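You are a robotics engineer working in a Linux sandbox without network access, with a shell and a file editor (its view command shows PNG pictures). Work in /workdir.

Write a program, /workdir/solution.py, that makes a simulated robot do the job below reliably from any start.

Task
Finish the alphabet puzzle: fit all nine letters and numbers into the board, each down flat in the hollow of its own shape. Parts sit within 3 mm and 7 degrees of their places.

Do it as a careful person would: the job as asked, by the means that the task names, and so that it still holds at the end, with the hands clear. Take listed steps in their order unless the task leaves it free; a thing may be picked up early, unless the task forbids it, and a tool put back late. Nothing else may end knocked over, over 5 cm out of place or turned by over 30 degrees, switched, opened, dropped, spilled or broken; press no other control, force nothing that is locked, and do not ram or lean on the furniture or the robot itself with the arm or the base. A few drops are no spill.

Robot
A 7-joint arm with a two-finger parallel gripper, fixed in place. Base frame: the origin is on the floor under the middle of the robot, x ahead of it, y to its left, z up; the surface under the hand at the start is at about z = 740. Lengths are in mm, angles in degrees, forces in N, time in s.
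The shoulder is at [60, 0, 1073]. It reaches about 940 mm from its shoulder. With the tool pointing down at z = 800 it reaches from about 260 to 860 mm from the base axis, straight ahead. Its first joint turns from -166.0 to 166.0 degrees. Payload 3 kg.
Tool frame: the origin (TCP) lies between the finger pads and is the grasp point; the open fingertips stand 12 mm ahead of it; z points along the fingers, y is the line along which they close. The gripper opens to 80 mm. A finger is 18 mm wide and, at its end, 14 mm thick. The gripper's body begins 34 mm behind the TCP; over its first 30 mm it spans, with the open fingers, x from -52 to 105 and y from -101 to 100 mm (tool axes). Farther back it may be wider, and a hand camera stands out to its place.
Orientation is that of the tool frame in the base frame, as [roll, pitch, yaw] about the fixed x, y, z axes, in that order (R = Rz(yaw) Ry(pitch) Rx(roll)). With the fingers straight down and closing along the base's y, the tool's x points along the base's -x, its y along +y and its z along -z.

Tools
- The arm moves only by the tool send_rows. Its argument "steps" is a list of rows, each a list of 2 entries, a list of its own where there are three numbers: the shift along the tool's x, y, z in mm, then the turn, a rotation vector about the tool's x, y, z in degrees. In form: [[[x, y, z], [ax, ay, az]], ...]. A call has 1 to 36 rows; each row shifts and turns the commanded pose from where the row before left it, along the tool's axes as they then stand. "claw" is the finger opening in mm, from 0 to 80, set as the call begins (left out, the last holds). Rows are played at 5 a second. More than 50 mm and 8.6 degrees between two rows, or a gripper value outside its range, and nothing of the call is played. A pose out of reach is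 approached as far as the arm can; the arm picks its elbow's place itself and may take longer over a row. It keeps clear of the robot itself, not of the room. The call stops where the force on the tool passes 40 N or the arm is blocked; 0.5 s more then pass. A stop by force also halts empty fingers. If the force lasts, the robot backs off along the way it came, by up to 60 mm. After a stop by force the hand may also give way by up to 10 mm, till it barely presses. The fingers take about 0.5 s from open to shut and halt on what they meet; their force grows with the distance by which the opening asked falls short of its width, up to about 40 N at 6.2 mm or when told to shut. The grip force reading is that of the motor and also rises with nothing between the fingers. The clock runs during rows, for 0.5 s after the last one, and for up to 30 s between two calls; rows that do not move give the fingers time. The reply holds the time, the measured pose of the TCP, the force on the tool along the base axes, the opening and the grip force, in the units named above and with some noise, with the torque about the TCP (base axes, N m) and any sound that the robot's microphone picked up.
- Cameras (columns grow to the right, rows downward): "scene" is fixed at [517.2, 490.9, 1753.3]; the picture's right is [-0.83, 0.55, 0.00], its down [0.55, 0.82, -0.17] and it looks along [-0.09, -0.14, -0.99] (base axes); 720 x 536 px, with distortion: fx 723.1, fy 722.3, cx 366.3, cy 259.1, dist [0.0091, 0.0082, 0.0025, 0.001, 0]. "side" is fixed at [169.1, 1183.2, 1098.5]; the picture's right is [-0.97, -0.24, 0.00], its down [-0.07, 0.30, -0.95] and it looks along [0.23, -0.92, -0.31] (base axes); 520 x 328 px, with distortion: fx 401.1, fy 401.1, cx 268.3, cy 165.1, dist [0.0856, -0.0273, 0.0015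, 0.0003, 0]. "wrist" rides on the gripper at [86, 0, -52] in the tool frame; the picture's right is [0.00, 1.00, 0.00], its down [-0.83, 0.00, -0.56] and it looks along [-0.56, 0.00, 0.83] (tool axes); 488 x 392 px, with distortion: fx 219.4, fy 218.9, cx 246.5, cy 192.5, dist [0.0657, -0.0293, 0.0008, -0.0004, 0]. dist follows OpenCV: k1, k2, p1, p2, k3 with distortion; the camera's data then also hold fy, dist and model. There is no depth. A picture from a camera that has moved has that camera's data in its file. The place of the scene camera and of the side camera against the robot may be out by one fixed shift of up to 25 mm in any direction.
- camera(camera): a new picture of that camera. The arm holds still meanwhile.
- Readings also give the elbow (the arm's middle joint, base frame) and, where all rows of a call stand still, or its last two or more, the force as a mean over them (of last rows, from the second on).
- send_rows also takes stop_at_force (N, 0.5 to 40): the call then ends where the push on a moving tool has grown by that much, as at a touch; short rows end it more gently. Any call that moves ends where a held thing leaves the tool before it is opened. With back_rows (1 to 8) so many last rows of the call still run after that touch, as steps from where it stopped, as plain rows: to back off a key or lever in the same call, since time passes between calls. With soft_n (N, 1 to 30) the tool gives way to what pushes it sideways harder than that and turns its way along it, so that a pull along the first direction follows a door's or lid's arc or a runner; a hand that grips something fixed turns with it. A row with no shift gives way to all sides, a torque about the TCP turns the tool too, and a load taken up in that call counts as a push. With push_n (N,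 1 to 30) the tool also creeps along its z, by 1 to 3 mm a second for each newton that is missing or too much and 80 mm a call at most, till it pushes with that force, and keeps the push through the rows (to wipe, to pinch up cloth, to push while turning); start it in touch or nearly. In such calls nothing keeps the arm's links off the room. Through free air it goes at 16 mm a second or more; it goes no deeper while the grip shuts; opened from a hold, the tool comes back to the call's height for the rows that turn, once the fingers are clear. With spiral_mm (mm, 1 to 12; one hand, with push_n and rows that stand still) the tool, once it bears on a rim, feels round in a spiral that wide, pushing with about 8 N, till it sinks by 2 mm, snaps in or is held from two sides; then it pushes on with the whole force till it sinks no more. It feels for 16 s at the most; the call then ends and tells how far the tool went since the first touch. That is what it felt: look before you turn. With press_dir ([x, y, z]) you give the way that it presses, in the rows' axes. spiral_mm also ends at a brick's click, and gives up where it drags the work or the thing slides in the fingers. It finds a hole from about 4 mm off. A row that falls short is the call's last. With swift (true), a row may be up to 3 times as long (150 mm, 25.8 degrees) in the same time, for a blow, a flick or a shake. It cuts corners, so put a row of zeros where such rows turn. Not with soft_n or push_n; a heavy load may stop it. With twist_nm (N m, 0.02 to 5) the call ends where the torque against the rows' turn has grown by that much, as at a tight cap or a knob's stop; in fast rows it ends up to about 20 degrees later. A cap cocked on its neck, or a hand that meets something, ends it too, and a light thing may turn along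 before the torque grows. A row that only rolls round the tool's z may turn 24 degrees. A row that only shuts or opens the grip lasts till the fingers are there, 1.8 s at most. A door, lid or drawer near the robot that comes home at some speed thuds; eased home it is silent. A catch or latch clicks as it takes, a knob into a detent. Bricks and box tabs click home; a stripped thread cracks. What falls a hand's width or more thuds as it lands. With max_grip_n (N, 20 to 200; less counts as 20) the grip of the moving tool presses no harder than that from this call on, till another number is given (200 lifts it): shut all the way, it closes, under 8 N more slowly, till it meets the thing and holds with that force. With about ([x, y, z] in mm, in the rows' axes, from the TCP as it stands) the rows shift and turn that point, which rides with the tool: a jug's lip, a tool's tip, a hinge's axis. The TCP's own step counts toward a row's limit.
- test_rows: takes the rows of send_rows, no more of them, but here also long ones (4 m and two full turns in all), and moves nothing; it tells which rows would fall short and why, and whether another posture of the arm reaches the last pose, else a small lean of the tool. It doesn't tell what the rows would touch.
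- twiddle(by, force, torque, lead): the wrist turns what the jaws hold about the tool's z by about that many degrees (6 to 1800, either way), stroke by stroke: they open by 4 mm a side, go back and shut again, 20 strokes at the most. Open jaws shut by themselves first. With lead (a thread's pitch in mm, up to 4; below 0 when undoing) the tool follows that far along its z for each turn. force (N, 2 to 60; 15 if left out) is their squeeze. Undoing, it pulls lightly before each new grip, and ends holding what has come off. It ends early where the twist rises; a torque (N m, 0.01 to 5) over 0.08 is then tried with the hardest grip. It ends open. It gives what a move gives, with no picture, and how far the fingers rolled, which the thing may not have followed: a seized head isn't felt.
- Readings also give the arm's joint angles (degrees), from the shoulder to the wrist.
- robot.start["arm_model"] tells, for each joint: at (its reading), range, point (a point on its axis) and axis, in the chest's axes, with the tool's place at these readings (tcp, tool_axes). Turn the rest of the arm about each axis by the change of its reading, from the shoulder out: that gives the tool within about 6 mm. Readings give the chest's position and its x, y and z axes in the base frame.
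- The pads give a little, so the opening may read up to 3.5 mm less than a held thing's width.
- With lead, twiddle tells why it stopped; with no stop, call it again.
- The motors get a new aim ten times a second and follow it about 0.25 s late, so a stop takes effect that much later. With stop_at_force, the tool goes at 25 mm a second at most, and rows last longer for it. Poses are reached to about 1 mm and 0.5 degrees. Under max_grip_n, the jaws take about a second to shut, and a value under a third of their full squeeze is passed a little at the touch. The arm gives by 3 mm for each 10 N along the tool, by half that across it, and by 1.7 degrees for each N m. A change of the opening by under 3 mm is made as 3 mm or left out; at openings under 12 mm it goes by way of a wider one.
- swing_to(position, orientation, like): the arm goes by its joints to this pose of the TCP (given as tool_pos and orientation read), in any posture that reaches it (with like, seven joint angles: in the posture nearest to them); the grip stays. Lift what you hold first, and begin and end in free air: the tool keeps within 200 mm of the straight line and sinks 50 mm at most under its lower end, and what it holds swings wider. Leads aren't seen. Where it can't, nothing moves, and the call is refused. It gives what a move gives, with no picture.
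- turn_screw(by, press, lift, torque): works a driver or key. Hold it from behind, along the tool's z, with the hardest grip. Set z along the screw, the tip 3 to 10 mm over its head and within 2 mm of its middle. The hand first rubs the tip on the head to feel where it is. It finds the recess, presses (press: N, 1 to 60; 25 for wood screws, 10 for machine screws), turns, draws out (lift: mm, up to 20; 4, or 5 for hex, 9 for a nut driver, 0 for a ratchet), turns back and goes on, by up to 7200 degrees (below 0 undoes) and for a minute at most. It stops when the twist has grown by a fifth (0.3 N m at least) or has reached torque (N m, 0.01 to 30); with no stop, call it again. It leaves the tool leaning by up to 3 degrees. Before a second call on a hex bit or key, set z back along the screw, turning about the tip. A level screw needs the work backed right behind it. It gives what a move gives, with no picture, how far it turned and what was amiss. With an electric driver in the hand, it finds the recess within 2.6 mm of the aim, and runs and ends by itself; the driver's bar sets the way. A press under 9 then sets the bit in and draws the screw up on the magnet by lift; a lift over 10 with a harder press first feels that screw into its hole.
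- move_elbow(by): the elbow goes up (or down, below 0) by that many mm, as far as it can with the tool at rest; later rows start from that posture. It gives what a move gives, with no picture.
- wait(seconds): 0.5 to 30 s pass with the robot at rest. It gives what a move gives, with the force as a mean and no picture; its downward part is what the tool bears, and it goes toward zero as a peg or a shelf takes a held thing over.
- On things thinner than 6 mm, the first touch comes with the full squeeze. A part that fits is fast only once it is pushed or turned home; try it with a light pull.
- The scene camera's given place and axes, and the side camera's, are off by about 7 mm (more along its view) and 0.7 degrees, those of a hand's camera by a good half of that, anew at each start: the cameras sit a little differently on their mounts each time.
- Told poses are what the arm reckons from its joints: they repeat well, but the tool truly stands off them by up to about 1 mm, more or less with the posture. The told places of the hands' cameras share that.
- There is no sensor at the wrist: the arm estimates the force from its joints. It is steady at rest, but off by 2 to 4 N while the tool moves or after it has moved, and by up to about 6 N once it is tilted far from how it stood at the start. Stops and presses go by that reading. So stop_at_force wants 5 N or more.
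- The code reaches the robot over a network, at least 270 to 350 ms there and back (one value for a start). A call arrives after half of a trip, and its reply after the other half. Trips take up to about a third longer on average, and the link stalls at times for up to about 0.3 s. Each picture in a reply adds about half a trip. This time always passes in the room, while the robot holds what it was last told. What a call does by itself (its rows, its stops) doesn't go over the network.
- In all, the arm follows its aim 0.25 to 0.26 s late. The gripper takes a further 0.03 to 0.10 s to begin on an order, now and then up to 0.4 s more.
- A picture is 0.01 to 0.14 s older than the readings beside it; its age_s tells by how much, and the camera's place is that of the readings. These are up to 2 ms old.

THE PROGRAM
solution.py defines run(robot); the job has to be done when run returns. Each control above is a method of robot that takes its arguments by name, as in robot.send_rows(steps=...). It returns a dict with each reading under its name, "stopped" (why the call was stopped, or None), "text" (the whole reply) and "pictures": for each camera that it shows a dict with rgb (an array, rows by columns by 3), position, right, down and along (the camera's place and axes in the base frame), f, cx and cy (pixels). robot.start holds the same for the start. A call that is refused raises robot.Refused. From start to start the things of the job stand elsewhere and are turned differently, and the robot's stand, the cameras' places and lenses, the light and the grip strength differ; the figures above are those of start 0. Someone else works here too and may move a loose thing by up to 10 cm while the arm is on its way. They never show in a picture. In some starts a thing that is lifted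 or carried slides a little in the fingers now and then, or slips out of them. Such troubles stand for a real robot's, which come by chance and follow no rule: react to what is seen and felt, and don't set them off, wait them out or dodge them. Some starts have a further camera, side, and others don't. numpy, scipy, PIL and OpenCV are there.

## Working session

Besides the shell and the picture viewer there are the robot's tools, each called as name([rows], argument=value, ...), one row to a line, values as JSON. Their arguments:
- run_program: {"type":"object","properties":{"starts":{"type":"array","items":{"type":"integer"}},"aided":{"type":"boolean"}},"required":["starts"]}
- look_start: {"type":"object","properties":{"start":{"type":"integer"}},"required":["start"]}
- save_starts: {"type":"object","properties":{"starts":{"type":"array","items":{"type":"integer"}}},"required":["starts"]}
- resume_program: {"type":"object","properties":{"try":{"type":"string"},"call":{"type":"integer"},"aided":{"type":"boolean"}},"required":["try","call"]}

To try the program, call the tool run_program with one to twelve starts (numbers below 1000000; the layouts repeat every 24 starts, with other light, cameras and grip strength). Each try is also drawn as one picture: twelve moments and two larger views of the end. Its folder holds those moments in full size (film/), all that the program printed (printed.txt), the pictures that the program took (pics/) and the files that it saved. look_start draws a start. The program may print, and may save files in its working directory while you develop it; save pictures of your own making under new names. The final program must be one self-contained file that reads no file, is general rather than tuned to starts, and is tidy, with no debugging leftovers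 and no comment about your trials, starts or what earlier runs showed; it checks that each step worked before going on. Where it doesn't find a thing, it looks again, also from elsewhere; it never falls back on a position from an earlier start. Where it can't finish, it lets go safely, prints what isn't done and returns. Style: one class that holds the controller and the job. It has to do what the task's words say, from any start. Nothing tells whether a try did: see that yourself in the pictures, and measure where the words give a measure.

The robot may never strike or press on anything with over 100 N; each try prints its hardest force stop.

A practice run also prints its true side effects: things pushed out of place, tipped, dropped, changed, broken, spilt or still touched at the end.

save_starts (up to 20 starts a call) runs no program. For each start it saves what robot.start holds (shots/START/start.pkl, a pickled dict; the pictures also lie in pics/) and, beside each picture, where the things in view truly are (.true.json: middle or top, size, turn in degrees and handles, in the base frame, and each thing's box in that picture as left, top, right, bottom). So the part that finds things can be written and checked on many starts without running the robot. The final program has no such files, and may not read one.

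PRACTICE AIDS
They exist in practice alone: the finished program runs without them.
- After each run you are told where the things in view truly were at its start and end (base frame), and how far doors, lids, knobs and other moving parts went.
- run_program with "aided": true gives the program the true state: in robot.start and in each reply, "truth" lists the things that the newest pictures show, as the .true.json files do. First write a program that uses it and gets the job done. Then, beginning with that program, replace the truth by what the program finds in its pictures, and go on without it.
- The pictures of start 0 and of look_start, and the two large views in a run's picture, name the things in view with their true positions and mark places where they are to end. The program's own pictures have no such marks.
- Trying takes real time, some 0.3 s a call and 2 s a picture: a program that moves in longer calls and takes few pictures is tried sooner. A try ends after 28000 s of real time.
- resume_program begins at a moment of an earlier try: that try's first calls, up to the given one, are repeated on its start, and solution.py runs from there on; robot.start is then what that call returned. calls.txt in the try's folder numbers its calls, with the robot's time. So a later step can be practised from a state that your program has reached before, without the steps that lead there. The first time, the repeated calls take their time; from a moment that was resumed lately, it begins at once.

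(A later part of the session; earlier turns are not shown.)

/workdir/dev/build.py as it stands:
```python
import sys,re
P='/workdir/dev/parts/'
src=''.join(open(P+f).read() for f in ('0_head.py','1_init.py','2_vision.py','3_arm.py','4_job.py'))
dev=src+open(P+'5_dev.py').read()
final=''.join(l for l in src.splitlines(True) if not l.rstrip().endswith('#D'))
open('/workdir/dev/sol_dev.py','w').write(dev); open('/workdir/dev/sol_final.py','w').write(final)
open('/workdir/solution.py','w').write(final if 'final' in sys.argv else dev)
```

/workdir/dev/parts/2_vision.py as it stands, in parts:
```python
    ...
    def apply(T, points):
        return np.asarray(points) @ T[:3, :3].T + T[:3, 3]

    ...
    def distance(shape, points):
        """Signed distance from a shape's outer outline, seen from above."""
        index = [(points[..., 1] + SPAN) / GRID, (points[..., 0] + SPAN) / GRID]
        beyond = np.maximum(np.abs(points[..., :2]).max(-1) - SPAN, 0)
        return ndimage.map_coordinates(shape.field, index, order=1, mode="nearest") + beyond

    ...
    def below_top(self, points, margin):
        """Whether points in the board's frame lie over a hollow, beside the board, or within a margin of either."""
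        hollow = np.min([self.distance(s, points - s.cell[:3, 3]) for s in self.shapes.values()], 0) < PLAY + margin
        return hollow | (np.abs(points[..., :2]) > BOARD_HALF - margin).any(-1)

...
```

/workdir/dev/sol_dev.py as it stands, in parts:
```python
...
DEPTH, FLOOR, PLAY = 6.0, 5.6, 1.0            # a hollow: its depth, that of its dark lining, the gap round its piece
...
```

```bash
cd /workdir/dev; cat parts/2_vision.py
```

```text
    # ---- Geometry ----

    @staticmethod
    def frame(position=(0, 0, 0), turn=(0, 0, 0)):
        T = np.eye(4)
        T[:3, :3] = Rotation.from_rotvec(turn, degrees=True).as_matrix()
        T[:3, 3] = position
        return T

    @staticmethod
    def twist(T):
        return np.r_[T[:3, 3], Rotation.from_matrix(T[:3, :3]).as_rotvec(degrees=True)]

    @staticmethod
    def apply(T, points):
        return np.asarray(points) @ T[:3, :3].T + T[:3, 3]

    @staticmethod
    def box(xs, ys, zs):
        return np.stack(np.meshgrid(xs, ys, zs), -1).reshape(-1, 3).astype(float)

    @staticmethod
    def tilt(T):
        return np.degrees(np.arccos(min(T[2, 2], 1)))

    def raised(self, T, height):
        return self.frame(height * UP) @ T

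    def levelled(self, T):
        return self.frame(T[:3, 3], UP * np.degrees(np.arctan2(T[1, 0] - T[0, 1], T[0, 0] + T[1, 1])))

    def gap(self, shape, A, B):
        """The farthest that any point of a piece is from itself in two poses."""
        return norm(self.apply(A, shape.body) - self.apply(B, shape.body), axis=1).max()

    # ---- Shapes ----

    def make_shape(self, name):
        colour, cell, strokes = GLYPHS[name]
        axis = np.arange(-SPAN, SPAN + GRID / 2, GRID)
        x, y = np.meshgrid(axis, axis)
        field = np.full(x.shape, np.inf)
        for stroke in strokes:
            points = []
            for part in stroke:
                if len(part) == 2:
                    points.append(part)
                else:
                    t = np.radians(np.linspace(part[4], part[5], 40))
                    points += zip(part[0] + part[2] * np.cos(t), part[1] + part[3] * np.sin(t))
            for (ax, ay), (bx, by) in zip(points, points[1:]):
                dx, dy = bx - ax, by - ay
                t = np.clip(((x - ax) * dx + (y - ay) * dy) / (dx * dx + dy * dy + 1e-9), 0, 1)
                field = np.minimum(field, np.hypot(x - ax - t * dx, y - ay - t * dy) - STROKE)
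        depth = ndimage.distance_transform_edt(ndimage.binary_fill_holes(field < 0)) * GRID
        shape = SimpleNamespace(name=name, colour=colour, cell=self.frame([*cell, 0]),
                                face=(field < 0).astype(np.float32), field=np.where(depth > 2, -depth, field),
                                centre=np.array([x[field < 0].mean(), y[field < 0].mean(), 0]))
        shape.rim, shape.normals = self.outline(shape, 0)
        shape.hollow, shape.hollow_normals = self.outline(shape, PLAY)
        shape.body = np.r_[shape.rim[::4], shape.rim[::4] + HEIGHT * UP]
        return shape

    def twins(self, shape):
        return [other for other in self.shapes.values() if other.colour == shape.colour and other is not shape]

    @staticmethod
    def distance(shape, points):
        """Signed distance from a shape's outer outline, seen from above."""
        index = [(points[..., 1] + SPAN) / GRID, (points[..., 0] + SPAN) / GRID]
        beyond = np.maximum(np.abs(points[..., :2]).max(-1) - SPAN, 0)
        return ndimage.map_coordinates(shape.field, index, order=1, mode="nearest") + beyond

    def outline(self, shape, offset):
        inside = (shape.field < offset).astype(np.uint8)
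        contours, _ = cv2.findContours(inside, cv2.RETR_EXTERNAL, cv2.CHAIN_APPROX_NONE)
        points = np.pad(max(contours, key=len)[::3, 0] * GRID - SPAN, ((0, 0), (0, 1)))
        for _ in range(2):
            slope = np.stack([self.distance(shape, points + e) - self.distance(shape, points - e)
                              for e in 0.3 * np.eye(3)], 1) / 0.6
            size = norm(slope, axis=1)
            normals = slope / size[:, None]
            points = points - normals * (self.distance(shape, points) - offset)[:, None]
        return points[size > 0.95], normals[size > 0.95]

    def below_top(self, points, margin):
        """Whether points in the board's frame lie over a hollow, beside the board, or within a margin of either."""
        hollow = np.min([self.distance(s, points - s.cell[:3, 3]) for s in self.shapes.values()], 0) < PLAY + margin
        return hollow | (np.abs(points[..., :2]) > BOARD_HALF - margin).any(-1)

    def clearances(self, shape, points, eye, levels):
        """Distances from a shape's outline at which the lines of sight to the points pass the given heights."""
        share = (np.asarray(levels) - points[:, 2:]) / (eye[2] - points[:, 2:] + 1e-9)
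        return self.distance(shape, points[:, None] + (eye - points)[:, None] * share[..., None])

    def silhouette(self, shape, eye):
        """Points and normals of a piece's outline, as an eye that is given in the piece's frame sees it.

        Sides that are seen at a glancing angle are left out, since they mirror the ground and have no clear edge.
        """
        sight = eye - shape.rim - HEIGHT / 2 * UP
        slope = np.arctan(-(sight * shape.normals).sum(1) / (sight[:, 2] + 1e-9))
        inset = CHAMFER * (np.abs(slope) > np.pi / 4)
        height = np.where(slope > 0, HEIGHT - CHAMFER + inset, CHAMFER - inset)
        points = shape.rim - shape.normals * inset[:, None] + np.outer(height, UP)
        normals = shape.normals * np.cos(slope)[:, None] + np.outer(np.sin(slope), UP)
        clear = (slope > 0) | (slope < -GLANCE)
        points, normals = points[clear], normals[clear]
        flanks = np.flatnonzero((slope * np.roll(slope, 1) < 0) & (norm(sight[:, :2], axis=1) > 0.4 * sight[:, 2]))
        for level in np.arange(3, HEIGHT - 2, 1.5):
            points = np.r_[points, shape.rim[flanks] + level * UP]
            normals = np.r_[normals, shape.normals[flanks]]
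        levels = np.linspace(CHAMFER, HEIGHT - CHAMFER, 16)
        free = self.clearances(shape, points + 1.5 * normals, eye, levels).min(1) > 0.7
        return points[free], normals[free]

    # ---- Pictures ----

    def make_view(self, picture):
        told = np.eye(4)
        told[:3, :3] = Rotation.from_matrix(np.c_[picture["right"], picture["down"], picture["along"]]).as_matrix()
        told[:3, 3] = picture["position"]
        rgb = picture["rgb"].astype(np.float32)
        return SimpleNamespace(told=told, pose=told, rgb=rgb, light=(rgb / 255) ** GAMMA,
                               wood=rgb[..., 0] - 0.6 * rgb[..., 2], masks={},
                               hsv=cv2.cvtColor(cv2.GaussianBlur(rgb, (0, 0), 0.6) / 255, cv2.COLOR_RGB2HSV),
                               focal=np.array([picture["f"], picture.get("fy", picture["f"])]),
                               middle=np.array([picture["cx"], picture["cy"]]), dist=picture.get("dist", np.zeros(5)),
                               fingers=np.zeros(rgb.shape[:2], np.uint8), clutter=np.zeros(rgb.shape[:2], np.uint8))

    @staticmethod
    def pixels(view, points):
        """Projects points that are given in the camera's frame."""
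        x, y = np.clip(np.moveaxis(points[..., :2] / np.maximum(points[..., 2:], 1), -1, 0), -1.6, 1.6)
        k1, k2, p1, p2, k3 = view.dist
        r2 = np.minimum(x * x + y * y, 2.3)
        gain = 1 + r2 * (k1 + r2 * (k2 + r2 * k3))
        return np.stack([x * gain + 2 * p1 * x * y + p2 * (r2 + 2 * x * x),
                         y * gain + p1 * (r2 + 2 * y * y) + 2 * p2 * x * y], -1) * view.focal + view.middle

    @staticmethod
    def ground(view, pixel, height):
        """Where the line of sight through a pixel meets a level plane; None if it does so far away or never."""
        lens = np.array([[view.focal[0], 0, view.middle[0]], [0, view.focal[1], view.middle[1]], [0, 0, 1]])
        xy = cv2.undistortPoints(np.array([[pixel]], float), lens, np.array(view.dist, float))[0, 0]
        ray = view.pose[:3, :3] @ np.r_[xy, 1]
        if ray[2] > -0.35 * norm(ray):
            return None
        return view.pose[:3, 3] + ray * (height - view.pose[2, 3]) / ray[2]

    @staticmethod
    def sample(image, uv, how=cv2.INTER_LINEAR):
        uv = uv.astype(np.float32)
        return cv2.remap(image, uv[..., 0], uv[..., 1], how)

    def rectify(self, view, image, centre, half, step):
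        """An image as it lies on the level plane through centre; columns run along x and rows along y."""
        x, y = np.meshgrid(*[np.arange(-half, half + 1) * step] * 2)
        points = np.stack([x, y, 0 * x], -1) + centre
        return self.sample(image, self.pixels(view, self.apply(inv(view.pose), points)))

    def cover(self, view, mask, T, points):
        uv = self.pixels(view, self.apply(inv(view.pose) @ T, points))
        hull = cv2.convexHull(np.round(uv).astype(np.int32))
        cv2.fillConvexPoly(mask, hull, 1)
        cv2.polylines(mask, [hull], True, 1, 5)

    @staticmethod
    def colour_mask(view, colour, vivid=1.0):
        """How surely each pixel has a piece's colour; with vivid under 1, that colour paled by glare counts too."""
        if (colour, vivid) not in view.masks:
            hue, width, saturation, value = COLOURS[colour]
            off = np.abs((view.hsv[..., 0] - hue + 180) % 360 - 180)
            view.masks[colour, vivid] = (np.clip((1.25 - off / width) * 2, 0, 1)
                                         * np.clip((view.hsv[..., 1] - saturation * vivid) / 0.16 + 0.5, 0, 1)
                                         * np.clip(1.5 * view.hsv[..., 2] / value / (3.5 - 2.5 * vivid) - 1, 0, 1))
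        return view.masks[colour, vivid]

    # ---- Rough finding, by templates ----

    def spot_board(self, view):
        half, step = 175, 4.0
        centre = self.ground(view, view.middle, self.top)
        if centre is None:
            return None
        coloured = np.max([self.colour_mask(view, colour) for colour in COLOURS], 0)
        red, blue = (self.rectify(view, view.rgb[..., k] * (1 - coloured), centre, half, step) for k in (0, 2))
        wood = np.clip((red - blue) / (cv2.morphologyEx(red, cv2.MORPH_CLOSE, np.ones((13, 13))) + 10), 0.1, 0.5)
        x, y = np.meshgrid(np.arange(-36, 37) * step, np.arange(-30, 31) * step)
        points = np.stack([x, y, 0 * x], -1)
        outside = (np.abs(points[..., :2]) > BOARD_HALF).any(-1)
        hollows = np.min([self.distance(s, points - s.cell[:3, 3]) for s in self.shapes.values()], 0) < PLAY
        top = ~outside & ~hollows
        template = (top / top.sum() - 0.7 * hollows / hollows.sum() - 0.3 * outside / outside.sum()).astype(np.float32)
        best, pose = 0.05, None
        for yaw in range(0, 360, 4):
            turn = cv2.getRotationMatrix2D((half, half), yaw, 1)
            scores = cv2.matchTemplate(cv2.warpAffine(wood, turn, wood.shape, borderValue=0.1), template, cv2.TM_CCORR)
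            _, score, _, (column, row) = cv2.minMaxLoc(scores)
            if score > best:
                shift = np.array([column + 36 - half, row + 30 - half, 0]) * step
                best, pose = score, self.frame(centre, yaw * UP) @ self.frame(shift)
        return pose

    def match_shape(self, view, shape, pixel, floor):
        """Scores and poses with which a piece lying flat at the height floor matches the colour round a pixel."""
        half, size, step = 34, 28, 1.5
        centre = self.ground(view, pixel, floor + HEIGHT / 2)
        if centre is None or not 250 < norm(centre[:2] - self.shoulder[:2]) < 1050:
            return []
        drift = (view.pose[:2, 3] - centre[:2]) / (view.pose[2, 3] - centre[2]) * HEIGHT / 2 / step
        patch = self.rectify(view, self.colour_mask(view, shape.colour), centre, half, step)
        if patch.sum() * step ** 2 < 250:
            return []
        matches = []
        for yaw in range(0, 360, 5):
            layers = []
            for share in np.linspace(-1, 1, 7):
                turn = cv2.getRotationMatrix2D((SPAN / GRID,) * 2, -yaw, GRID / step)
                turn[:, 2] += size - SPAN / GRID + share * drift
                layers.append(cv2.warpAffine(shape.face, turn, (2 * size + 1,) * 2))
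            template = cv2.GaussianBlur(np.max(layers, 0), (0, 0), 0.6)
            _, score, _, corner = cv2.minMaxLoc(cv2.matchTemplate(patch, template, cv2.TM_CCOEFF_NORMED))
            place = centre[:2] + (np.array(corner) + size - half) * step
            matches.append((score, self.frame([*place, floor], yaw * UP)))
        scores = np.array([score for score, _ in matches])
        peaks = (scores >= np.roll(scores, 1)) & (scores > np.roll(scores, -1)) & (scores > scores.max() - 0.1)
        return [matches[k] for k in np.flatnonzero(peaks)]

    def spot_piece(self, view, shape, floor):
        """Likely poses of a piece in a view, the best first; patches that look more like its twin are left out."""
        mask = self.colour_mask(view, shape.colour) > 0.5
        _, _, stats, middles = cv2.connectedComponentsWithStats(mask.astype(np.uint8))
        found = []
        for k in np.argsort(-stats[1:, cv2.CC_STAT_AREA])[:6] + 1:
            matches = self.match_shape(view, shape, middles[k], floor)
            rivals = [score for twin in self.twins(shape) for score, _ in self.match_shape(view, twin, middles[k], floor)]
            found += [m for m in matches if m[0] > max(0.6, max(rivals, default=0) - 0.01)]
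        return [pose for _, pose in sorted(found, key=lambda match: -match[0])]

    # ---- Exact measuring, by edges ----

    def search_lines(self, view, T, points, normals, span, hidden):
        """Short lines across the expected edges that are in sight, along which the true edges are sought."""
        C = inv(view.pose) @ T
        seen, across = self.apply(C, points), normals @ C[:3, :3].T
        uv = self.pixels(view, seen)
        along = np.cross(across, seen)
        tangent = self.pixels(view, seen + 0.1 * along / norm(along, axis=1)[:, None]) - uv
        n = np.c_[tangent[:, 1], -tangent[:, 0]] / (norm(tangent, axis=1)[:, None] + 1e-12)
        n *= np.sign(((self.pixels(view, seen + 0.1 * across) - uv) * n).sum(1))[:, None]
        keep = (seen[:, 2] > 20) & (uv > 5).all(1) & (uv < np.array(hidden.shape[::-1]) - 6).all(1)
        keep[keep] = hidden[tuple(np.round(uv[keep, ::-1]).astype(int).T)] == 0
        if keep.sum() < 5:
            return None
        return SimpleNamespace(view=view, points=points[keep], uv=uv[keep], n=n[keep], sought=keep.sum(),
                               steps=np.arange(-span, span + 0.1, 0.5))

    def profile(self, lines, image, shift, how=cv2.INTER_LINEAR):
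        return self.sample(image, lines.uv[:, None] + lines.n[:, None] * (lines.steps + shift)[:, None], how)

    def change(self, lines, image):
        return self.profile(lines, image, 0.5, cv2.INTER_CUBIC) - self.profile(lines, image, -0.5, cv2.INTER_CUBIC)

    def summits(self, lines, score, valid):
        """Moves each line's pixel to the steepest change of light near its best score; drops the lines that have none."""
        rows, rough = np.arange(len(score)), score.argmax(1)
        change = norm(self.change(lines, lines.view.light), axis=2)
        best = (change * (np.abs(lines.steps - lines.steps[rough, None]) <= 1.5)).argmax(1).clip(1, len(lines.steps) - 2)
        a, b, c = (change[rows, best + k] for k in (-1, 0, 1))
        offset = lines.steps[best] + 0.25 * (a - c) / np.minimum(a - 2 * b + c, -1e-9)
        keep = valid[rows, rough] & (b >= a) & (b >= c)
        lines.points, lines.uv, lines.n = lines.points[keep], (lines.uv + lines.n * offset[:, None])[keep], lines.n[keep]
        return lines

    def piece_edges(self, shape, view, T, span):
        points, normals = self.silhouette(shape, self.apply(inv(T), view.pose[:3, 3]))
        if self.board is not None:
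            on_board = self.apply(inv(self.board) @ T, points)
            sunk = (np.abs(on_board[:, :2]) < BOARD_HALF).all(1) & (on_board[:, 2] < -1.5)
            points, normals = points[~sunk], normals[~sunk]
        lines = self.search_lines(view, T, points, normals, span, view.fingers)
        if lines is None:
            return None
        step = 0
        for vivid, weight in ((1.0, 1.0), (0.6, 0.7), (0.2, 0.45)):
            mask = self.colour_mask(view, shape.colour, vivid)
            inner = np.maximum(self.profile(lines, mask, -1.5), self.profile(lines, mask, -2.5))
            if vivid > 0.5 or span > 3:
                outer = self.profile(lines, mask, 2)
            else:
                outer = self.profile(lines, self.colour_mask(view, shape.colour), 3)
            step = np.maximum(step, weight * (inner - outer))
        contrast = norm(self.change(lines, view.rgb), axis=2)
        _, saturation, value = np.moveaxis(self.profile(lines, view.hsv, -2, cv2.INTER_NEAREST), -1, 0)
        glare = (span <= 3) & (saturation < 0.25) & (value > 0.55) & (contrast > 10)
        step = np.maximum(step, 0.31 * glare)
        return self.summits(lines, step * np.sqrt(contrast), (step > 0.3) & (contrast > 3))

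    def board_edges(self, view, T, span):
        """Edges at which the board's top hides what lies behind it, and the far edges of the hollows' floors."""
        eye = self.apply(inv(T), view.pose[:3, 3])
        points, normals = [], []
        for shape in self.shapes.values():
            if shape.name in self.seated:
                continue
            here = eye - shape.cell[:3, 3]
            facing = ((here - shape.hollow) * shape.hollow_normals).sum(1) / here[2]
            edge = shape.hollow - np.outer(facing < 0, FLOOR * UP)
            floor = self.clearances(shape, edge - 2 * shape.hollow_normals, here, [0, -FLOOR / 2, -FLOOR]).max(1) < 0.1
            keep = floor & ((facing > 0.03) | (facing < -0.35) & (span < 3))
            points.append(edge[keep] + shape.cell[:3, 3])
            normals.append(shape.hollow_normals[keep])
        for outward in np.r_[np.eye(3)[:2], -np.eye(3)[:2]]:
            reach, length = np.abs(outward[:2]) @ BOARD_HALF, np.abs(outward[1::-1]) @ BOARD_HALF - 15
            if eye @ outward < reach - 5:
                points.append(reach * outward + np.outer(np.arange(-length, length, 2), np.cross(UP, outward)))
                normals.append(np.tile(-outward, (len(points[-1]), 1)))
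        points, normals = np.concatenate(points), np.concatenate(normals)
        steep = norm((points - eye)[:, :2], axis=1) < 1.7 * eye[2]
        lines = self.search_lines(view, T, points[steep], normals[steep], span, view.clutter)
        if lines is None:
            return None
        rise = self.change(lines, view.wood)
        return self.summits(lines, rise, rise > 4)

    def misfit(self, edges, C):
        """Pixels by which the edges of a thing at the pose C in the camera's frame miss those that were found."""
        return ((self.pixels(edges.view, self.apply(C, edges.points)) - edges.uv) * edges.n).sum(1)

    @staticmethod
    def solve(residuals, x, spread, scale):
        """Robust least squares, with a prior of the given spread about zero."""
        for _ in range(4):
            r = residuals(x)
            J = np.stack([(residuals(x + 0.01 * e) - r) / 0.01 for e in np.eye(len(x))], 1)
            w = 1 / (1 + (r / scale) ** 2) / (2 * scale) ** 2
            x = x - np.linalg.solve(J.T @ (J * w[:, None]) + np.diag(spread ** -2.0), J.T @ (w * r) + x / spread ** 2)
        return x

    def fit(self, finder, views, start, spread, spans):
        """The pose near start that fits the edges best.

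        Its support is the share of the expected edges that it explains; its gain, in pixels, tells how much better
        than start it explains them.
        """
        def moved(x):
            return start @ self.frame(x[:3], x[3:])

        def misfits(x):
            return [self.misfit(edges, inv(edges.view.pose) @ moved(x)) for edges in found]

        x = np.zeros(6)
        for span in spans:
            found = [edges for edges in (finder(view, moved(x), span) for view in views) if edges]
            if sum(len(edges.points) for edges in found) < 20:
                return SimpleNamespace(pose=start, support=0.0, gain=0.0)
            x = self.solve(lambda x: np.concatenate(misfits(x)), x, np.array(spread, float), span / 5)
        support = min((np.abs(r) < 0.9).sum() / edges.sought for r, edges in zip(misfits(x), found))
        before, after = (np.minimum(np.concatenate(misfits(y)) ** 2, 2.25).mean() for y in (np.zeros(6), x))
        return SimpleNamespace(pose=moved(x), support=support, gain=np.sqrt(max(before - after, 0)))

    def fit_piece(self, shape, views, start, spread):
        """Tries ever wider searches, and trusts a wider one, which may catch other edges, only if it does better."""
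        best = None
        for spans in ((3, 2, 2), (6, 4, 3, 2, 2), (14, 10, 6, 3, 2, 2)):
            fit = self.fit(lambda *where: self.piece_edges(shape, *where), views, start, spread, spans)
            if best is None or fit.support > best.support + 0.02:
                best = fit
            if best.support > 0.9:
                break
        return best
```

```bash
cd /workdir/dev; cat parts/3_arm.py parts/5_dev.py
```

```text
    # ---- The arm ----

    def tool(self):
        T = self.frame(self.reading["tool_pos"])
        T[:3, :3] = Rotation.from_euler("xyz", self.reading["orientation"], degrees=True).as_matrix()
        return T

    def bearing(self, point):
        return np.degrees(np.arctan2(point[1] - self.shoulder[1], point[0] - self.shoulder[0]))

    def polar(self, bearing, radius, height):
        """A point by its bearing and distance from the shoulder and its height over the board."""
        return self.apply(self.frame([*self.shoulder[:2], self.top], bearing * UP), [radius, 0, height])

    def turn_of(self, T):
        """The hand's turn against the arm, which the last joint limits."""
        return (np.degrees(np.arctan2(-T[0, 1], T[1, 1])) - self.bearing(T[:3, 3]) + 130) % 360 - 130

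    def hand_down(self, point, turn):
        return self.frame(point, (self.bearing(point) + turn) * UP) @ self.frame(turn=(0, 180, 0))

    def stretch(self, T):
        """The distance from shoulder to wrist at a pose of the tool."""
        back = self.shoulder - T[:3, 3] + WRIST_BACK * T[:3, 2]
        along = back @ T[:3, 2]
        return np.hypot(along, norm(back - along * T[:3, 2]) - WRIST_SIDE)

    def reachable(self, T, slack=0.0):
        return (self.stretch(T) < REACH + slack and TURNS[0] - 2 * slack < self.turn_of(T) < TURNS[1] + 2 * slack
                and norm(T[:2, 3] - self.shoulder[:2]) > 280)

    def path(self, start, end, step):
        """Poses along a straight line, with the hand turning the way round that its joint allows."""
        turns = self.turn_of(start), self.turn_of(end)
        leans = [self.twist(inv(self.hand_down(T[:3, 3], turn)) @ T)[3:] for T, turn in zip((start, end), turns)]
        swing = abs(turns[1] - turns[0]) + abs(self.bearing(end[:3, 3]) - self.bearing(start[:3, 3]))
        count = int(max(norm(end[:3, 3] - start[:3, 3]) / step, (swing + norm(leans[1] - leans[0])) / 7.5)) + 1
        limit = max(REACH, self.stretch(start), self.stretch(end)) + 1
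        poses = []
        for share in np.linspace(0, 1, count + 1)[1:]:
            T = self.hand_down(start[:3, 3] + share * (end - start)[:3, 3], turns[0] + share * (turns[1] - turns[0]))
            T = T @ self.frame(turn=leans[0] + share * (leans[1] - leans[0]))
            while self.stretch(T) > limit:
                T[:2, 3] -= (T[:2, 3] - self.shoulder[:2]) / norm(T[:2, 3] - self.shoulder[:2])
            poses.append(T)
        return poses

    def move(self, *targets, step=35.0, **options):
        """Goes through the targets with a short rest at each. False if the arm was stopped on the way."""
        rows, last = [], self.tool()
        for target in targets:
            for T in self.path(last, target, step) + [target]:
                row = self.twist(inv(last) @ T)
                rows.append([row[:3].tolist(), row[3:].tolist()])
                last = T
        rows.append([[0, 0, 0], [0, 0, 0]])
        for first in range(0, len(rows), 36):
            self.reading = self.robot.send_rows(steps=rows[first:first + 36], **options)
            if self.reading["stopped"]:
                print("    stopped:", self.reading["stopped"], self.reading["tool_pos"], self.reading["contact_force"], self.reading["grip_width"])  #D
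                return False
        return True

    def go(self, *targets, **options):
        if not self.move(*targets, **options):
            raise RuntimeError(f"the arm was stopped ({self.reading['stopped']})")
        if norm(self.tool()[:3, 3] - targets[-1][:3, 3]) > 8:
            raise RuntimeError("the arm fell short of its aim")

    def feel(self, target, step):
        """Goes towards a pose; True if it meets something. The force is noisy, so a stop counts when it comes twice."""
        for _ in range(4):
            before = self.tool()[:3, 3]
            if self.move(target, step=step, stop_at_force=6):
                return False
            if norm(self.tool()[:3, 3] - before) < 1:
                break
            step = 1
        return True

    def travel(self, target, **options):
        """Up, across above the pieces, and down."""
        here = self.tool()
        level = self.top + HEIGHT + TIP + 12
        ends = [self.raised(T, max(level - T[2, 3], 0)) for T in (here, target)]
        stops = [T for T, end in zip(ends, (here, target)) if T[2, 3] > end[2, 3] + 1]
        self.go(*stops, target, **options)

    def rise(self, height):
        """Straight up, to that height over the board."""
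        here = self.tool()
        self.move(self.raised(here, max(self.top + height - here[2, 3], 0)), step=15)

    def park(self):
        """Draws the hand back, out of the fixed camera's sight of the table."""
        self.travel(self.hand_down(self.polar(self.bearing(self.tool()[:3, 3]), 330, 250), 0))

    def settle(self, goal):
        """Brings the held piece to a pose by damped corrections, since the joints' friction makes full ones overshoot."""
        for _ in range(6):
            miss = self.twist(inv(goal) @ self.tool() @ self.held.pose)
            print("    settle", miss)  #D
            if norm(miss[:2]) + 0.45 * abs(miss[5]) < 0.45 and abs(miss[2]) < 1:
                return
            left = miss * (0.4 if norm(miss[:3]) < 1.5 else 0)
            aim = goal @ self.frame(left[:3], left[3:]) @ inv(self.held.pose)
            self.go(self.raised(aim, 3), aim)

    def set_claw(self, opening):
        self.reading = self.robot.send_rows(steps=[[[0, 0, 0], [0, 0, 0]]] * 4, claw=float(np.clip(opening, 0, 80)))

    def straighten_arm(self):
        """The elbow wanders to the side as the hand turns, which eats up the last joint's range."""
        joints = self.reading["joint angles"]
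        if abs(joints[2]) < 45:
            return
        here = self.tool()
        turn = np.clip(self.turn_of(here), -60, 150)
        radius = min(norm(here[:2, 3] - self.shoulder[:2]), 600)
        bearing = self.bearing(here[:3, 3])
        point = self.polar(bearing, radius, 170)
        rest = self.hand_down(point, turn)
        self.travel(rest)
        angles = Rotation.from_matrix(rest[:3, :3]).as_euler("xyz", degrees=True)
        try:
            self.reading = self.robot.swing_to(position=point.tolist(), orientation=angles.tolist(),
                                               like=[bearing, 20, 0, 110, 0, 50, -turn])
        except self.robot.Refused:
            pass
        print("    straighten", joints, self.reading["joint angles"])  #D

    # ---- Grips ----

    def find_grips(self, shape):
        """All ways to pinch a piece so that both pads bear near their middles, opposite each other."""
        grips = []
        for angle in range(0, 180, 3):
            turned = self.frame(HEIGHT * UP, angle * UP)
            x, y, _ = self.apply(inv(turned), shape.rim).T
            middle = self.apply(inv(turned), shape.centre)[0]
            options = []
            for shift in np.arange(-24, 24.1, 1.0):
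                near, wide = np.abs(x - shift) < 3.5, np.abs(x - shift) < PAD + 4
                if near.sum() < 4 or np.ptp(y[wide]) > np.ptp(y[near]) + 0.2:
                    continue
                patches = [x[wide & (np.abs(x - shift) < PAD) & (np.abs(y - end) < 0.15)]
                           for end in (y[near].min(), y[near].max())]
                low, high = max(p.min() for p in patches), min(p.max() for p in patches)
                if low - high < 0.04 * np.ptp(y[near]):
                    cost = (0.1 * abs(shift - middle) + 0.3 * abs(shift - (low + high) / 2) + 0.5 * max(low - high + 2, 0)
                            - 0.1 * max(np.ptp(p) for p in patches))
                    options.append((cost, shift, y[near].min(), y[near].max()))
            for cost, shift, left, right in sorted(options)[:1]:
                for flip in ((180, 0, 0), (0, 180, 0)):
                    grips.append(SimpleNamespace(pose=turned @ self.frame([shift, (left + right) / 2, 0], flip),
                                                 width=right - left, cost=cost))
        return grips

    def leaning(self, lean):
        """The tool's pose in a grip's frame, with the fingers' lowest corner at the depth of the bite."""
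        contact = -lean / 5
        depth = BITE - (PAD - abs(contact)) * np.sin(np.radians(abs(lean)))
        return self.frame([0, 0, depth], [0, lean, 0]) @ self.frame([-contact, 0, -TIP])

    def room(self, name, T, opening):
        """The least gap between the hand at a pose and the other pieces; below zero if it can't be there."""
        body = self.apply(T, np.r_[self.box([-28, 28], [-101, 101], [-34]), self.box([-52, 105], [-25, 25], [-48])])
        if not self.reachable(T) or body[:, 2].min() < self.top + HEIGHT - DEPTH + 4:
            return -1.0
        sides = np.outer([-1, 1], opening / 2 + np.linspace(0, FINGER, 3)).ravel()
        fingers = self.apply(T, self.box(np.linspace(-PAD, PAD, 4), sides, [TIP - BITE, TIP]))
        return min([self.distance(self.shapes[other], self.apply(inv(pose), fingers)).min()
                    for other, pose in self.pieces.items()
                    if other != name and norm(pose[:2, 3] - T[:2, 3]) < 110], default=50.0)

    def choose_grip(self, shape, goal):
        """The best grip that suits both where a piece lies and its goal, if one is given; None if there is none."""
        ends = [self.pieces[shape.name]] + ([] if goal is None else [goal])
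        now, best, least = self.turn_of(self.tool()), None, np.inf
        for lean in LEANS:
            leaning = self.leaning(lean)
            for grip in self.grips[shape.name]:
                cost = grip.cost + 0.25 * abs(lean)
                tools = [end @ grip.pose @ leaning for end in ends]
                turns = [self.turn_of(T) for T in tools]
                cost += 0.004 * np.abs(np.diff([now] + turns)).sum() + sum(0.03 * max(abs(t - 50) - 115, 0) for t in turns)
                cost += sum(0.06 * max(self.stretch(T) - REACH + 25, 0) for T in tools)
                if cost < least:
                    room = min(self.room(shape.name, T, grip.width + 8) for T in tools)
                    cost += 0.5 * max(8 - room, 0)
                    if room > 1 and cost < least:
                        least, best = cost, SimpleNamespace(tool=grip.pose @ leaning, width=grip.width, goal=goal)
                        best.info = (lean, np.round(turns), round(room, 1), round(cost, 1), round(grip.width, 1), grip.pose[:2, 3], np.round([self.stretch(T) for T in tools]))  #D
        return best

    def seat(self, shape):
        return self.board @ shape.cell @ self.frame(-DEPTH * UP)

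    def resting_place(self, shape, pose):
        """A free spot well within reach, with the piece turned against the arm as it is at the given pose, or None."""
        others = [T[:2, 3] for name, T in self.pieces.items() if name != shape.name]
        free = [spot for spot in self.vacated if all(norm(spot[:2] - other) > 70 for other in others)]
        if not free:
            return None
        spot = min(free, key=lambda p: abs(norm(p[:2] - self.shoulder[:2]) - 600))
        turn = self.twist(self.levelled(pose))[5] + self.bearing(spot) - self.bearing(pose[:3, 3])
        return self.frame(spot, turn * UP)

    def plan(self, shape):
        """A grip for the way into the hollow, or else one for a stop at a spot where the piece can be taken anew."""
        plan = self.choose_grip(shape, self.seat(shape))
        if plan:
            plan.direct = True
            return plan
        stop = self.resting_place(shape, self.pieces[shape.name])
        plan = None if stop is None else self.choose_grip(shape, stop)
        if plan is None:
            raise RuntimeError("there is no way to grip it")
        plan.direct = False
        return plan

    def overlook(self, tool, point):
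        """A pose near that of the tool from which the camera sees a point as steeply as the reach allows."""
        ahead = np.cross(tool[:3, 1], -UP)
        ahead /= norm(ahead)
        beside = ((tool @ self.camera_seat)[:3, 3] - point) @ ahead
        for distance, height in ((32, 32), (55, 50), (85, 70), (115, 100)):
            T = self.frame((distance - beside) * ahead + height * UP) @ tool
            seen = self.apply(inv(T @ self.camera_seat), point + 32 * ahead)
            if self.reachable(T, 2) and seen[1] > -0.8 * seen[2]:
                break
        return T



import pickle
np.set_printoptions(precision=2, suppress=True, linewidth=200)
_run = run


class Logged:
    def __init__(self, robot):
        self.robot, self.start, self.Refused, self.log = robot, robot.start, robot.Refused, [("start", None, robot.start)]

    def __getattr__(self, name):
        def call(**k):
            try:
                r = getattr(self.robot, name)(**k)
            except self.Refused as e:
                self.log.append((name, k, str(e)))
                raise
            self.log.append((name, k, r))
            if name == "camera":
                print("    [pic %d]" % (len(self.log) - 1))
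            return r
        return call


def run(robot):
    import contextlib, io
    robot, text = Logged(robot), io.StringIO()
    try:
        with contextlib.redirect_stdout(text):
            _run(robot)
    finally:
        open("debug.txt", "w").write(text.getvalue())
        print("\n".join(l[:70] for l in text.getvalue().splitlines() if not l.startswith(" ")))
        pickle.dump(robot.log, open("log.pkl", "wb"))
```

```bash
cd /workdir/dev; cat parts/4_job.py
```

```text
    # ---- Looking ----

    def align_readings(self, view):
        """Updates the camera's seat on the tool, and the fixed shift between its told places and the readings."""
        self.sightings.append((self.tool(), view.told[:3, 3]))
        A = np.concatenate([np.c_[T[:3, :3], np.eye(3)[:, :2]] for T, _ in self.sightings])
        b = np.concatenate([place - T[:3, 3] for T, place in self.sightings])
        x = np.linalg.solve(A.T @ A + np.diag([0, 0, 0, 0.02, 0.02]), A.T @ b)
        self.camera_seat[:3, 3] = x[:3]
        self.shift[:2, 3] = -x[3:]

    def look(self, camera="wrist"):
        view = self.make_view(self.robot.camera(camera=camera)["pictures"][camera])
        if camera == "scene":
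            view.pose = view.told @ self.scene_mount
            return view
        self.align_readings(view)
        view.pose = self.shift @ view.told @ self.mount
        view.tool = self.shift @ view.told @ inv(self.camera_seat)
        half = self.reading["grip_width"] / 2
        for side in (-1, 1):
            self.cover(view, view.fingers, view.tool, self.box([-PAD, PAD], [side * half, side * (half + FINGER)], [-6, TIP]))
            self.cover(view, view.fingers, view.tool, self.box([-12, 12], [side * half, side * (half + 35)], [-40, -4]))
        view.clutter = view.fingers.copy()
        if self.held:
            self.pieces[self.held.shape.name] = view.tool @ self.held.pose
        for name, pose in self.pieces.items():
            if self.apply(inv(view.pose), pose[:3, 3])[2] > 40:
                self.cover(view, view.clutter, pose, self.shapes[name].body)
        return view

    def vantage(self, point, turn, back, height, side=0):
        """A pose from which the camera looks at a point from high up, drawn in till the arm reaches it."""
        T = self.hand_down([*point[:2], self.top + height], np.clip(turn, -85, 185)) @ self.frame([back, side, 0])
        while self.stretch(T) > REACH - 15:
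            T[:2, 3] -= 5 * (T[:2, 3] - self.shoulder[:2]) / norm(T[:2, 3] - self.shoulder[:2])
        return T

    def sweep(self):
        """Views of the whole table: from the fixed camera, and from the hand as it goes round."""
        self.park()
        yield self.look("scene")
        ahead = self.bearing((self.tool() if self.board is None else self.board)[:3, 3])
        for radius in (450, 680):
            for bearing in (0, 30, 60, -30, -60):
                self.travel(self.vantage(self.polar(ahead + bearing, radius, 0), 0, 0, 220))
                yield self.look()
                if radius < 500 and abs(bearing) > 45:
                    yield self.look("scene")

    def find_board(self, view):
        """The board's pose from a single view of the hand's camera, or None."""
        rough = self.spot_board(view)
        if rough is None:
            return None
        fit = self.fit(self.board_edges, [view], rough, [20, 20, 5, 0.5, 0.5, 10], (10, 8, 5, 3, 2))
        print("    board", self.twist(fit.pose), "%.2f" % fit.support)  #D
        return fit.pose if fit.support > 0.55 else None

    def first_sight_of_board(self):
        for view in self.sweep():
            rough = self.spot_board(view)
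            if rough is not None and 300 < norm(rough[:2, 3] - self.shoulder[:2]) < 900:
                self.travel(self.vantage(rough[:3, 3], 0, 60, 170))
                board = self.find_board(self.look())
                if board is not None:
                    return board
        raise RuntimeError("it was not found")

    def feel_top(self, board):
        """A point of the board's top between the hollows, as the shut fingers feel it."""
        spot = min(self.apply(board, self.box([-43, 43], [-34, 34], [0])), key=lambda p: norm(p - self.shoulder))
        level = self.hand_down([*spot[:2], TIP], self.turn_of(self.tool()))
        low, high = sorted((spot[2], self.top))
        self.travel(self.raised(level, high + 35), claw=0)
        if self.feel(self.raised(level, high + 12), 4) or not self.feel(self.raised(level, low - 12), 1):
            raise RuntimeError("its top was not felt where it was seen")
        touch = self.tool()[:3, 3] - (TIP + 0.3) * UP
        self.rise(60)
        return touch

    def calibrate(self):
        """Finds how the hand's camera sits on its mount, and with it the board, from a touch and views all round."""
        def misfits(x):
            mount, pose = self.frame(x[:3], x[3:6]), board @ self.frame(x[6:9], x[9:])
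            return [self.misfit(edges, inv(self.shift @ edges.view.told @ mount) @ pose) for edges in found]

        board, found = self.first_sight_of_board(), []
        touch = self.feel_top(board)
        for turn, back, side in ((-85, 40, 60), (5, 20, -60), (95, 40, 60), (185, 20, -60)):
            self.travel(self.vantage(board[:3, 3], turn, back, 120, side), claw=80)
            view = self.look()
            pose = self.find_board(view)
            if pose is not None:
                board = pose
                found.append(self.board_edges(view, pose, 2))
        if len(found) < 3:
            raise RuntimeError("it was not seen from all sides")
        board = self.levelled(board)
        board[2, 3] = touch[2]
        x, spread = np.zeros(12), np.array([10, 10, 10, 1, 1, 1, 30, 30, 0.01, 0.02, 0.02, 10])
        for scale in (10, 3, 1, 0.5):
            x = self.solve(lambda x: np.concatenate(misfits(x)), x, spread, scale)
        print("  calibration", x, "top", touch[2], "mad", np.array([np.median(np.abs(r)) for r in misfits(x)]))  #D
        agreed = all(np.median(np.abs(r)) < 0.6 for r in misfits(x))
        board = board @ self.frame(x[6:9], x[9:])
        if not agreed or self.below_top(self.apply(inv(board), touch), 3):
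            raise RuntimeError("it moved while it was measured")
        self.mount, self.board, self.top = self.frame(x[:3], x[3:6]), board, touch[2]

    def survey(self):
        """Places the fixed camera by the board, and notes where it shows the pieces."""
        self.park()
        view = self.look("scene")
        rough = self.spot_board(view)
        if rough is not None and norm(rough[:3, 3] - self.board[:3, 3]) < 60:
            fit = self.fit(self.board_edges, [view], rough, [10, 10, 0.1, 0.1, 0.1, 3], (4, 3, 2))
            self.scene_mount = inv(view.told) @ self.board @ inv(fit.pose) @ view.pose
            view.pose = view.told @ self.scene_mount
        for name, shape in self.shapes.items():
            for pose in self.spot_piece(view, shape, self.top - 10)[:1]:
                self.pieces[name] = pose
        print("  survey", {k: self.twist(v)[[0, 1, 5]].round().tolist() for k, v in self.pieces.items()})  #D

    def measure_piece(self, shape, views, start):
        """A piece's pose: lying flat if that explains the views as well as any tilt does."""
        free = self.fit_piece(shape, views, start, [10, 10, 10, 15, 15, 15])
        flat = self.fit_piece(shape, views, self.levelled(free.pose), [5, 5, 5, 0.01, 0.01, 5])
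        return flat if self.tilt(free.pose) < 3 or flat.support > free.support - 0.05 else free

    def locate(self, shape, view):
        """Measures a piece in a view of the hand's camera, near its last known pose or wherever else it shows."""
        fits = [self.measure_piece(shape, [view], self.pieces[shape.name])] if shape.name in self.pieces else []
        for floor in (self.top - 10, self.top + 4):
            if all(fit.support < 0.8 for fit in fits):
                fits += [self.measure_piece(shape, [view], start) for start in self.spot_piece(view, shape, floor)[:5]]
        print("    locate", shape.name, ["%.2f" % f.support for f in fits], fits and self.twist(max(fits, key=lambda fit: fit.support).pose))  #D
        for fit in sorted(fits, key=lambda fit: -fit.support):
            if fit.support > 0.6 and not any(self.mistaken(fit, twin, view) for twin in self.twins(shape)):
                self.pieces[shape.name] = fit.pose
                return True
        return False

    def mistaken(self, fit, twin, view):
        """Whether what a fit has found is rather the other piece of that colour."""
        pose = self.pieces.get(twin.name)
        if pose is None or norm(pose[:2, 3] - fit.pose[:2, 3]) > 30 or fit.pose[2, 3] > pose[2, 3] + 12:
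            return False
        print("    twin?", twin.name, "%.2f" % self.measure_piece(twin, [view], pose).support)  #D
        return self.measure_piece(twin, [view], pose).support > fit.support - 0.15

    def search(self, shape):
        """Looks for a piece round its last known place, then all over the table; notes its neighbours, too."""
        def views():
            if last is not None:
                for turn in (self.turn_of(self.tool()), 90, 170):
                    self.travel(self.vantage(last[:3, 3], turn, 20, 170))
                    yield self.look()
            yield from self.sweep()

        last = self.pieces.pop(shape.name, None)
        self.rise(80)
        for view in views():
            for rough in self.spot_piece(view, shape, self.top - 5)[:2]:
                self.travel(self.vantage(rough[:3, 3], self.turn_of(self.tool()), -20, 85))
                close = self.look()
                if self.locate(shape, close):
                    for name in self.shapes.keys() - self.seated - {shape.name}:
                        self.locate(self.shapes[name], close)
                    return
        raise RuntimeError("it was not found")

    def refit_board(self, views, leeway):
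        """Corrects the board's pose by about the leeway at most; False if it does not show there."""
        start = self.levelled(self.board)
        start[2, 3] = self.top
        fit = self.fit(self.board_edges, views, start, [leeway, leeway, 0.2, 0.01, 0.01, leeway / 4], (5, 3, 2, 2))
        print("    board change", self.twist(inv(self.board) @ fit.pose), "%.2f" % fit.support)  #D
        if fit.support > 0.55:
            self.move_board(fit.pose)
        return fit.support > 0.55

    def refind_board(self):
        for turn in (self.turn_of(self.tool()), 90, 0):
            self.travel(self.vantage(self.board[:3, 3], turn, 50, 130))
            pose = self.find_board(self.look())
            if pose is not None:
                return self.move_board(pose)
        raise RuntimeError("the board is not where it was")

    def move_board(self, pose):
        for name in self.seated:
            self.pieces[name] = pose @ inv(self.board) @ self.pieces[name]
        self.board = pose

    def holding(self):
        return self.held is not None and self.reading["grip_width"] > self.held.width - 10

    def check_hold(self, view):
        """Measures the piece between the fingers anew, and takes its new pose if it has slid."""
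        held = self.held
        if not self.holding():
            raise RuntimeError("it slipped out of the fingers")
        fit = self.fit_piece(held.shape, [view], view.tool @ held.pose, [5, 2, 5, 3, 10, 5])
        print("    hold change", self.twist(inv(view.tool @ held.pose) @ fit.pose), "%.2f" % fit.support, "gap %.2f gain %.2f" % (self.gap(held.shape, fit.pose, view.tool @ held.pose), fit.gain), self.reading["grip_width"])  #D
        slid = fit.gain > 0.45
        if fit.support < (0.55 if slid else 0.4):
            raise RuntimeError("it does not sit in the fingers as it should")
        if slid:
            held.pose = inv(view.tool) @ fit.pose

    def is_seated(self, shape, views):
        seat = self.seat(shape)
        fit = self.fit_piece(shape, views, seat, [1, 1, 3, 3, 3, 2])
        print("    seated?", shape.name, self.twist(inv(seat) @ fit.pose), "%.2f" % fit.support, "gap %.2f" % self.gap(shape, fit.pose, seat))  #D
        if fit.support > 0.55:
            self.pieces[shape.name] = fit.pose
        return fit.support > 0.55 and self.gap(shape, fit.pose, seat) < 3

    def look_round(self, T, back, height):
        """Views of a thing from two opposite sides."""
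        views = []
        self.rise(height)
        for turn in sorted((95, -85), key=lambda turn: abs(turn - self.turn_of(self.tool()))):
            self.travel(self.vantage(T[:3, 3], turn, back, height))
            views.append(self.look())
        return views

    def confirm_seat(self, shape, views):
        """Notes whether a piece is down in its hollow; looks closer unless the given views show that it is."""
        if self.is_seated(shape, views) or self.is_seated(shape, self.look_round(self.seat(shape), -15, 70)):
            self.seated.add(shape.name)
        else:
            self.seated.discard(shape.name)
        return shape.name in self.seated

    def inspect(self):
        views = self.look_round(self.board, 35, 130)
        if not self.refit_board(views, 0.3):
            self.refind_board()
        for name in sorted(self.handled):
            self.confirm_seat(self.shapes[name], views)

    # ---- The job ----

    def approach(self, shape):
        """Brings the open fingers just over a piece that is still where it was measured, and returns the plan."""
        name = shape.name
        for _ in range(4):
            plan, before = self.plan(shape), self.pieces[name]
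            self.travel(self.overlook(before @ plan.tool, self.apply(before, HEIGHT * UP)), claw=plan.width + 8)
            above = self.look()
            if not self.locate(shape, above):
                self.search(shape)
                continue
            if norm(self.pieces[name][:2, 3] - before[:2, 3]) > 15:
                continue
            for _ in range(3):
                plan, before = self.plan(shape), self.pieces[name]
                print("    plan", plan.direct, plan.info)  #D
                self.travel(self.raised(before @ plan.tool, BITE + 7), claw=plan.width + 8)
                fit = self.measure_piece(shape, [above, self.look()], before)
                print("    two views", self.twist(inv(before) @ fit.pose), "%.2f" % fit.support)  #D
                if fit.support < 0.5:
                    break
                self.pieces[name] = fit.pose
                if self.gap(shape, fit.pose, before) < 3:
                    return plan
        raise RuntimeError("it could not be measured")

    def pick(self, shape, plan):
        pose = self.pieces[shape.name]
        if self.feel(pose @ plan.tool, 3):
            if self.tool()[2, 3] - (pose @ plan.tool)[2, 3] > BITE - 3:
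                raise RuntimeError("the fingers met something on their way down")
            self.go(self.raised(self.tool(), 1))
        print("    at grasp", self.twist(inv(pose @ plan.tool) @ self.tool()))  #D
        self.set_claw(0)
        print("    closed", self.reading["grip_width"], plan.width, self.reading["grasp_force"])  #D
        if not -5 < self.reading["grip_width"] - plan.width < 2.5:
            raise RuntimeError("the fingers did not close on it as planned")
        view = self.look()
        on_tray = self.tilt(pose) < 1 and pose[2, 3] < self.top - 8
        fit = self.fit_piece(shape, [view], pose, [5, 5, 0.1, 0.3, 0.3, 10] if on_tray else [5, 5, 1, 3, 3, 10])
        print("    in hand", self.twist(inv(pose) @ fit.pose), "%.2f" % fit.support)  #D
        if fit.support < 0.45:
            raise RuntimeError("it does not sit in the fingers as it should")
        self.held = SimpleNamespace(shape=shape, width=self.reading["grip_width"], pose=inv(view.tool) @ fit.pose)
        if on_tray:
            self.vacated.append(pose[:3, 3])
        self.go(self.raised(self.tool(), max(self.top + HEIGHT + 5 - pose[2, 3], 15)), step=10)

    def let_go(self):
        self.pieces[self.held.shape.name] = self.tool() @ self.held.pose
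        self.held = None
        self.set_claw(self.reading["grip_width"] + 8)
        self.go(self.raised(self.tool(), 28), step=10)

    def set_down(self, goal=None):
        """Lowers the held piece, at the goal if there is one, till it touches something, and lets go."""
        if goal is not None:
            self.travel(self.raised(goal, self.top + HEIGHT + 5 - goal[2, 3]) @ inv(self.held.pose))
        height = (self.tool() @ self.held.pose)[2, 3] - (self.top - BOARD_HEIGHT)
        self.feel(self.raised(self.tool(), -height - 3), 1.5)
        self.let_go()

    def insert(self, shape):
        held = self.held
        for _ in range(3):
            self.travel(self.overlook(self.seat(shape) @ inv(held.pose), self.apply(self.board, shape.cell[:3, 3])))
            view = self.look()
            self.check_hold(view)
            if self.refit_board([view], 3):
                break
            self.refind_board()
        self.go(self.raised(self.seat(shape), DEPTH + HEIGHT + 3) @ inv(held.pose))
        for offer in OFFERS:
            self.go(self.raised(self.seat(shape), DEPTH + 3) @ inv(held.pose), step=4, stop_at_force=10)
            view = self.look()
            self.check_hold(view)
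            self.refit_board([view], 0.5)
            goal = self.seat(shape) @ self.frame([*offer, 0])
            self.settle(self.raised(goal, DEPTH + 3))
            self.move(self.raised(goal, -2) @ inv(held.pose), step=1, stop_at_force=6)
            print("    INSERT", offer, self.twist(inv(self.seat(shape)) @ self.tool() @ held.pose), "tool", self.tool()[:3, :3].T[:2] @ ((self.tool() @ held.pose)[:3, 3] - self.seat(shape)[:3, 3]) * [1, 1])  #D
            if (self.tool() @ held.pose)[2, 3] - goal[2, 3] < 2.5:
                return self.let_go()
        raise RuntimeError("it did not go into its hollow")

    def transfer(self, shape):
        """Takes a piece from wherever it lies to its hollow."""
        name = shape.name
        near_seat = name in self.pieces and self.gap(shape, self.pieces[name], self.seat(shape)) < 40
        if near_seat and self.confirm_seat(shape, []):
            return
        if name in self.handled or name not in self.pieces:
            self.search(shape)
        self.handled.add(name)
        for _ in range(3):
            self.straighten_arm()
            plan = self.approach(shape)
            self.pick(shape, plan)
            if plan.direct:
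                break
            self.set_down(plan.goal)
        else:
            raise RuntimeError("no grip suits its hollow")
        self.insert(shape)
        if not self.confirm_seat(shape, [self.look()]):
            raise RuntimeError("it does not lie flat in its hollow")

    def recover(self):
        """Sets down what the hand still holds, at a free spot if it gets there, and lifts the hand clear."""
        for carry in (True, False):
            try:
                if self.holding():
                    self.set_down(self.resting_place(self.held.shape, self.tool() @ self.held.pose) if carry else None)
            except RuntimeError as trouble:
                print(f"While setting down: {trouble}")
        if self.held:
            self.pieces[self.held.shape.name] = self.tool() @ self.held.pose
            self.held = None
        if self.reading["grasp_force"] > 5 and self.reading["grip_width"] > 5:
            self.set_claw(self.reading["grip_width"] + 8)
        self.rise(80)

    def persist(self, label, step, *args):
        """Tries a step up to three times; False if it never worked."""
        for _ in range(3):
            print("  piece", label, "t", self.reading["clock"], self.reading["joint angles"])  #D
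            try:
                step(*args)
                return True
            except (RuntimeError, self.robot.Refused) as trouble:
                print(f"{label}: {trouble}")
                self.recover()
        return False

    def run(self):
        if self.persist("Board", self.calibrate) and self.persist("Survey", self.survey):
            for _ in range(3):
                for name in sorted(self.shapes, key=lambda name: name in self.pieces):
                    if name not in self.seated:
                        self.persist(f"Piece {name}", self.transfer, self.shapes[name])
                if self.persist("Last look", self.inspect) and len(self.seated) == len(self.shapes):
                    break
        self.rise(200)
        missing = [name for name in self.shapes if name not in self.seated]
        print("Not in their hollows: " + ", ".join(missing) if missing else "All nine pieces lie in their hollows.")


def run(robot):
    Puzzle(robot).run()
```

```bash
cd /workdir/dev; python - <<'E'
p='parts/4_job.py'; s=open(p).read()
s=s.replace("self.below_top(self.apply(inv(board), touch), 3):","self.below_top(self.apply(inv(board), [touch]), 3).any():")
open(p,'w').write(s)
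p='parts/2_vision.py'; s=open(p).read()
old='''        hollows = np.min([self.distance(s, points - s.cell[:3, 3]) for s in self.shapes.values()], 0) < PLAY
        top = ~outside & ~hollows
'''
new='''        top = ~self.below_top(points, 0)
        hollows = ~top & ~outside
'''
assert old in s
s=s.replace(old,new)
open(p,'w').write(s)
E
python build.py; cat summ.py; ls /workdir/runs | tail -15
```

```text
import os,sys,glob,re,numpy as np
for d in sorted(sum((glob.glob(f'/workdir/runs/{a}*') for a in sys.argv[1:]),[])):
    t=open(d+'/debug.txt' if os.path.exists(d+'/debug.txt') else d+'/printed.txt').read().splitlines()
    ins=[l for l in t if 'INSERT' in l]; sl=[l for l in t if 'hold change' in l and float(re.search(r'gain (\S+)',l).group(1))>.45]
    def sup(key): 
        v=[float(re.search(r'\] (\d\.\d\d)',l).group(1)) for l in t if key in l]; return '%.2f'%min(v) if v else '-'
    t=[l for l in t if '0.00 gap 0.00' not in l]; gaps=[float(l.split('gap')[1]) for l in t if 'seated?' in l]
    print(d[14:],'inserts',len(ins),'slides',len(sl),'min support: two',sup('two views'),'hand',sup('in hand'),'hold',sup('hold change'),'board',sup('board change'),'seat',sup('seated?'),'maxgap',max(gaps,default=0))
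    for l in t:
        if not l.startswith(' ') and 'All nine' not in l: print('     ',l[:90])
012_start21
012_start23
012_start9
013_start24
013_start25
013_start26
013_start27
013_start28
013_start29
013_start30
013_start31
013_start32
013_start33
013_start34
013_start35
```

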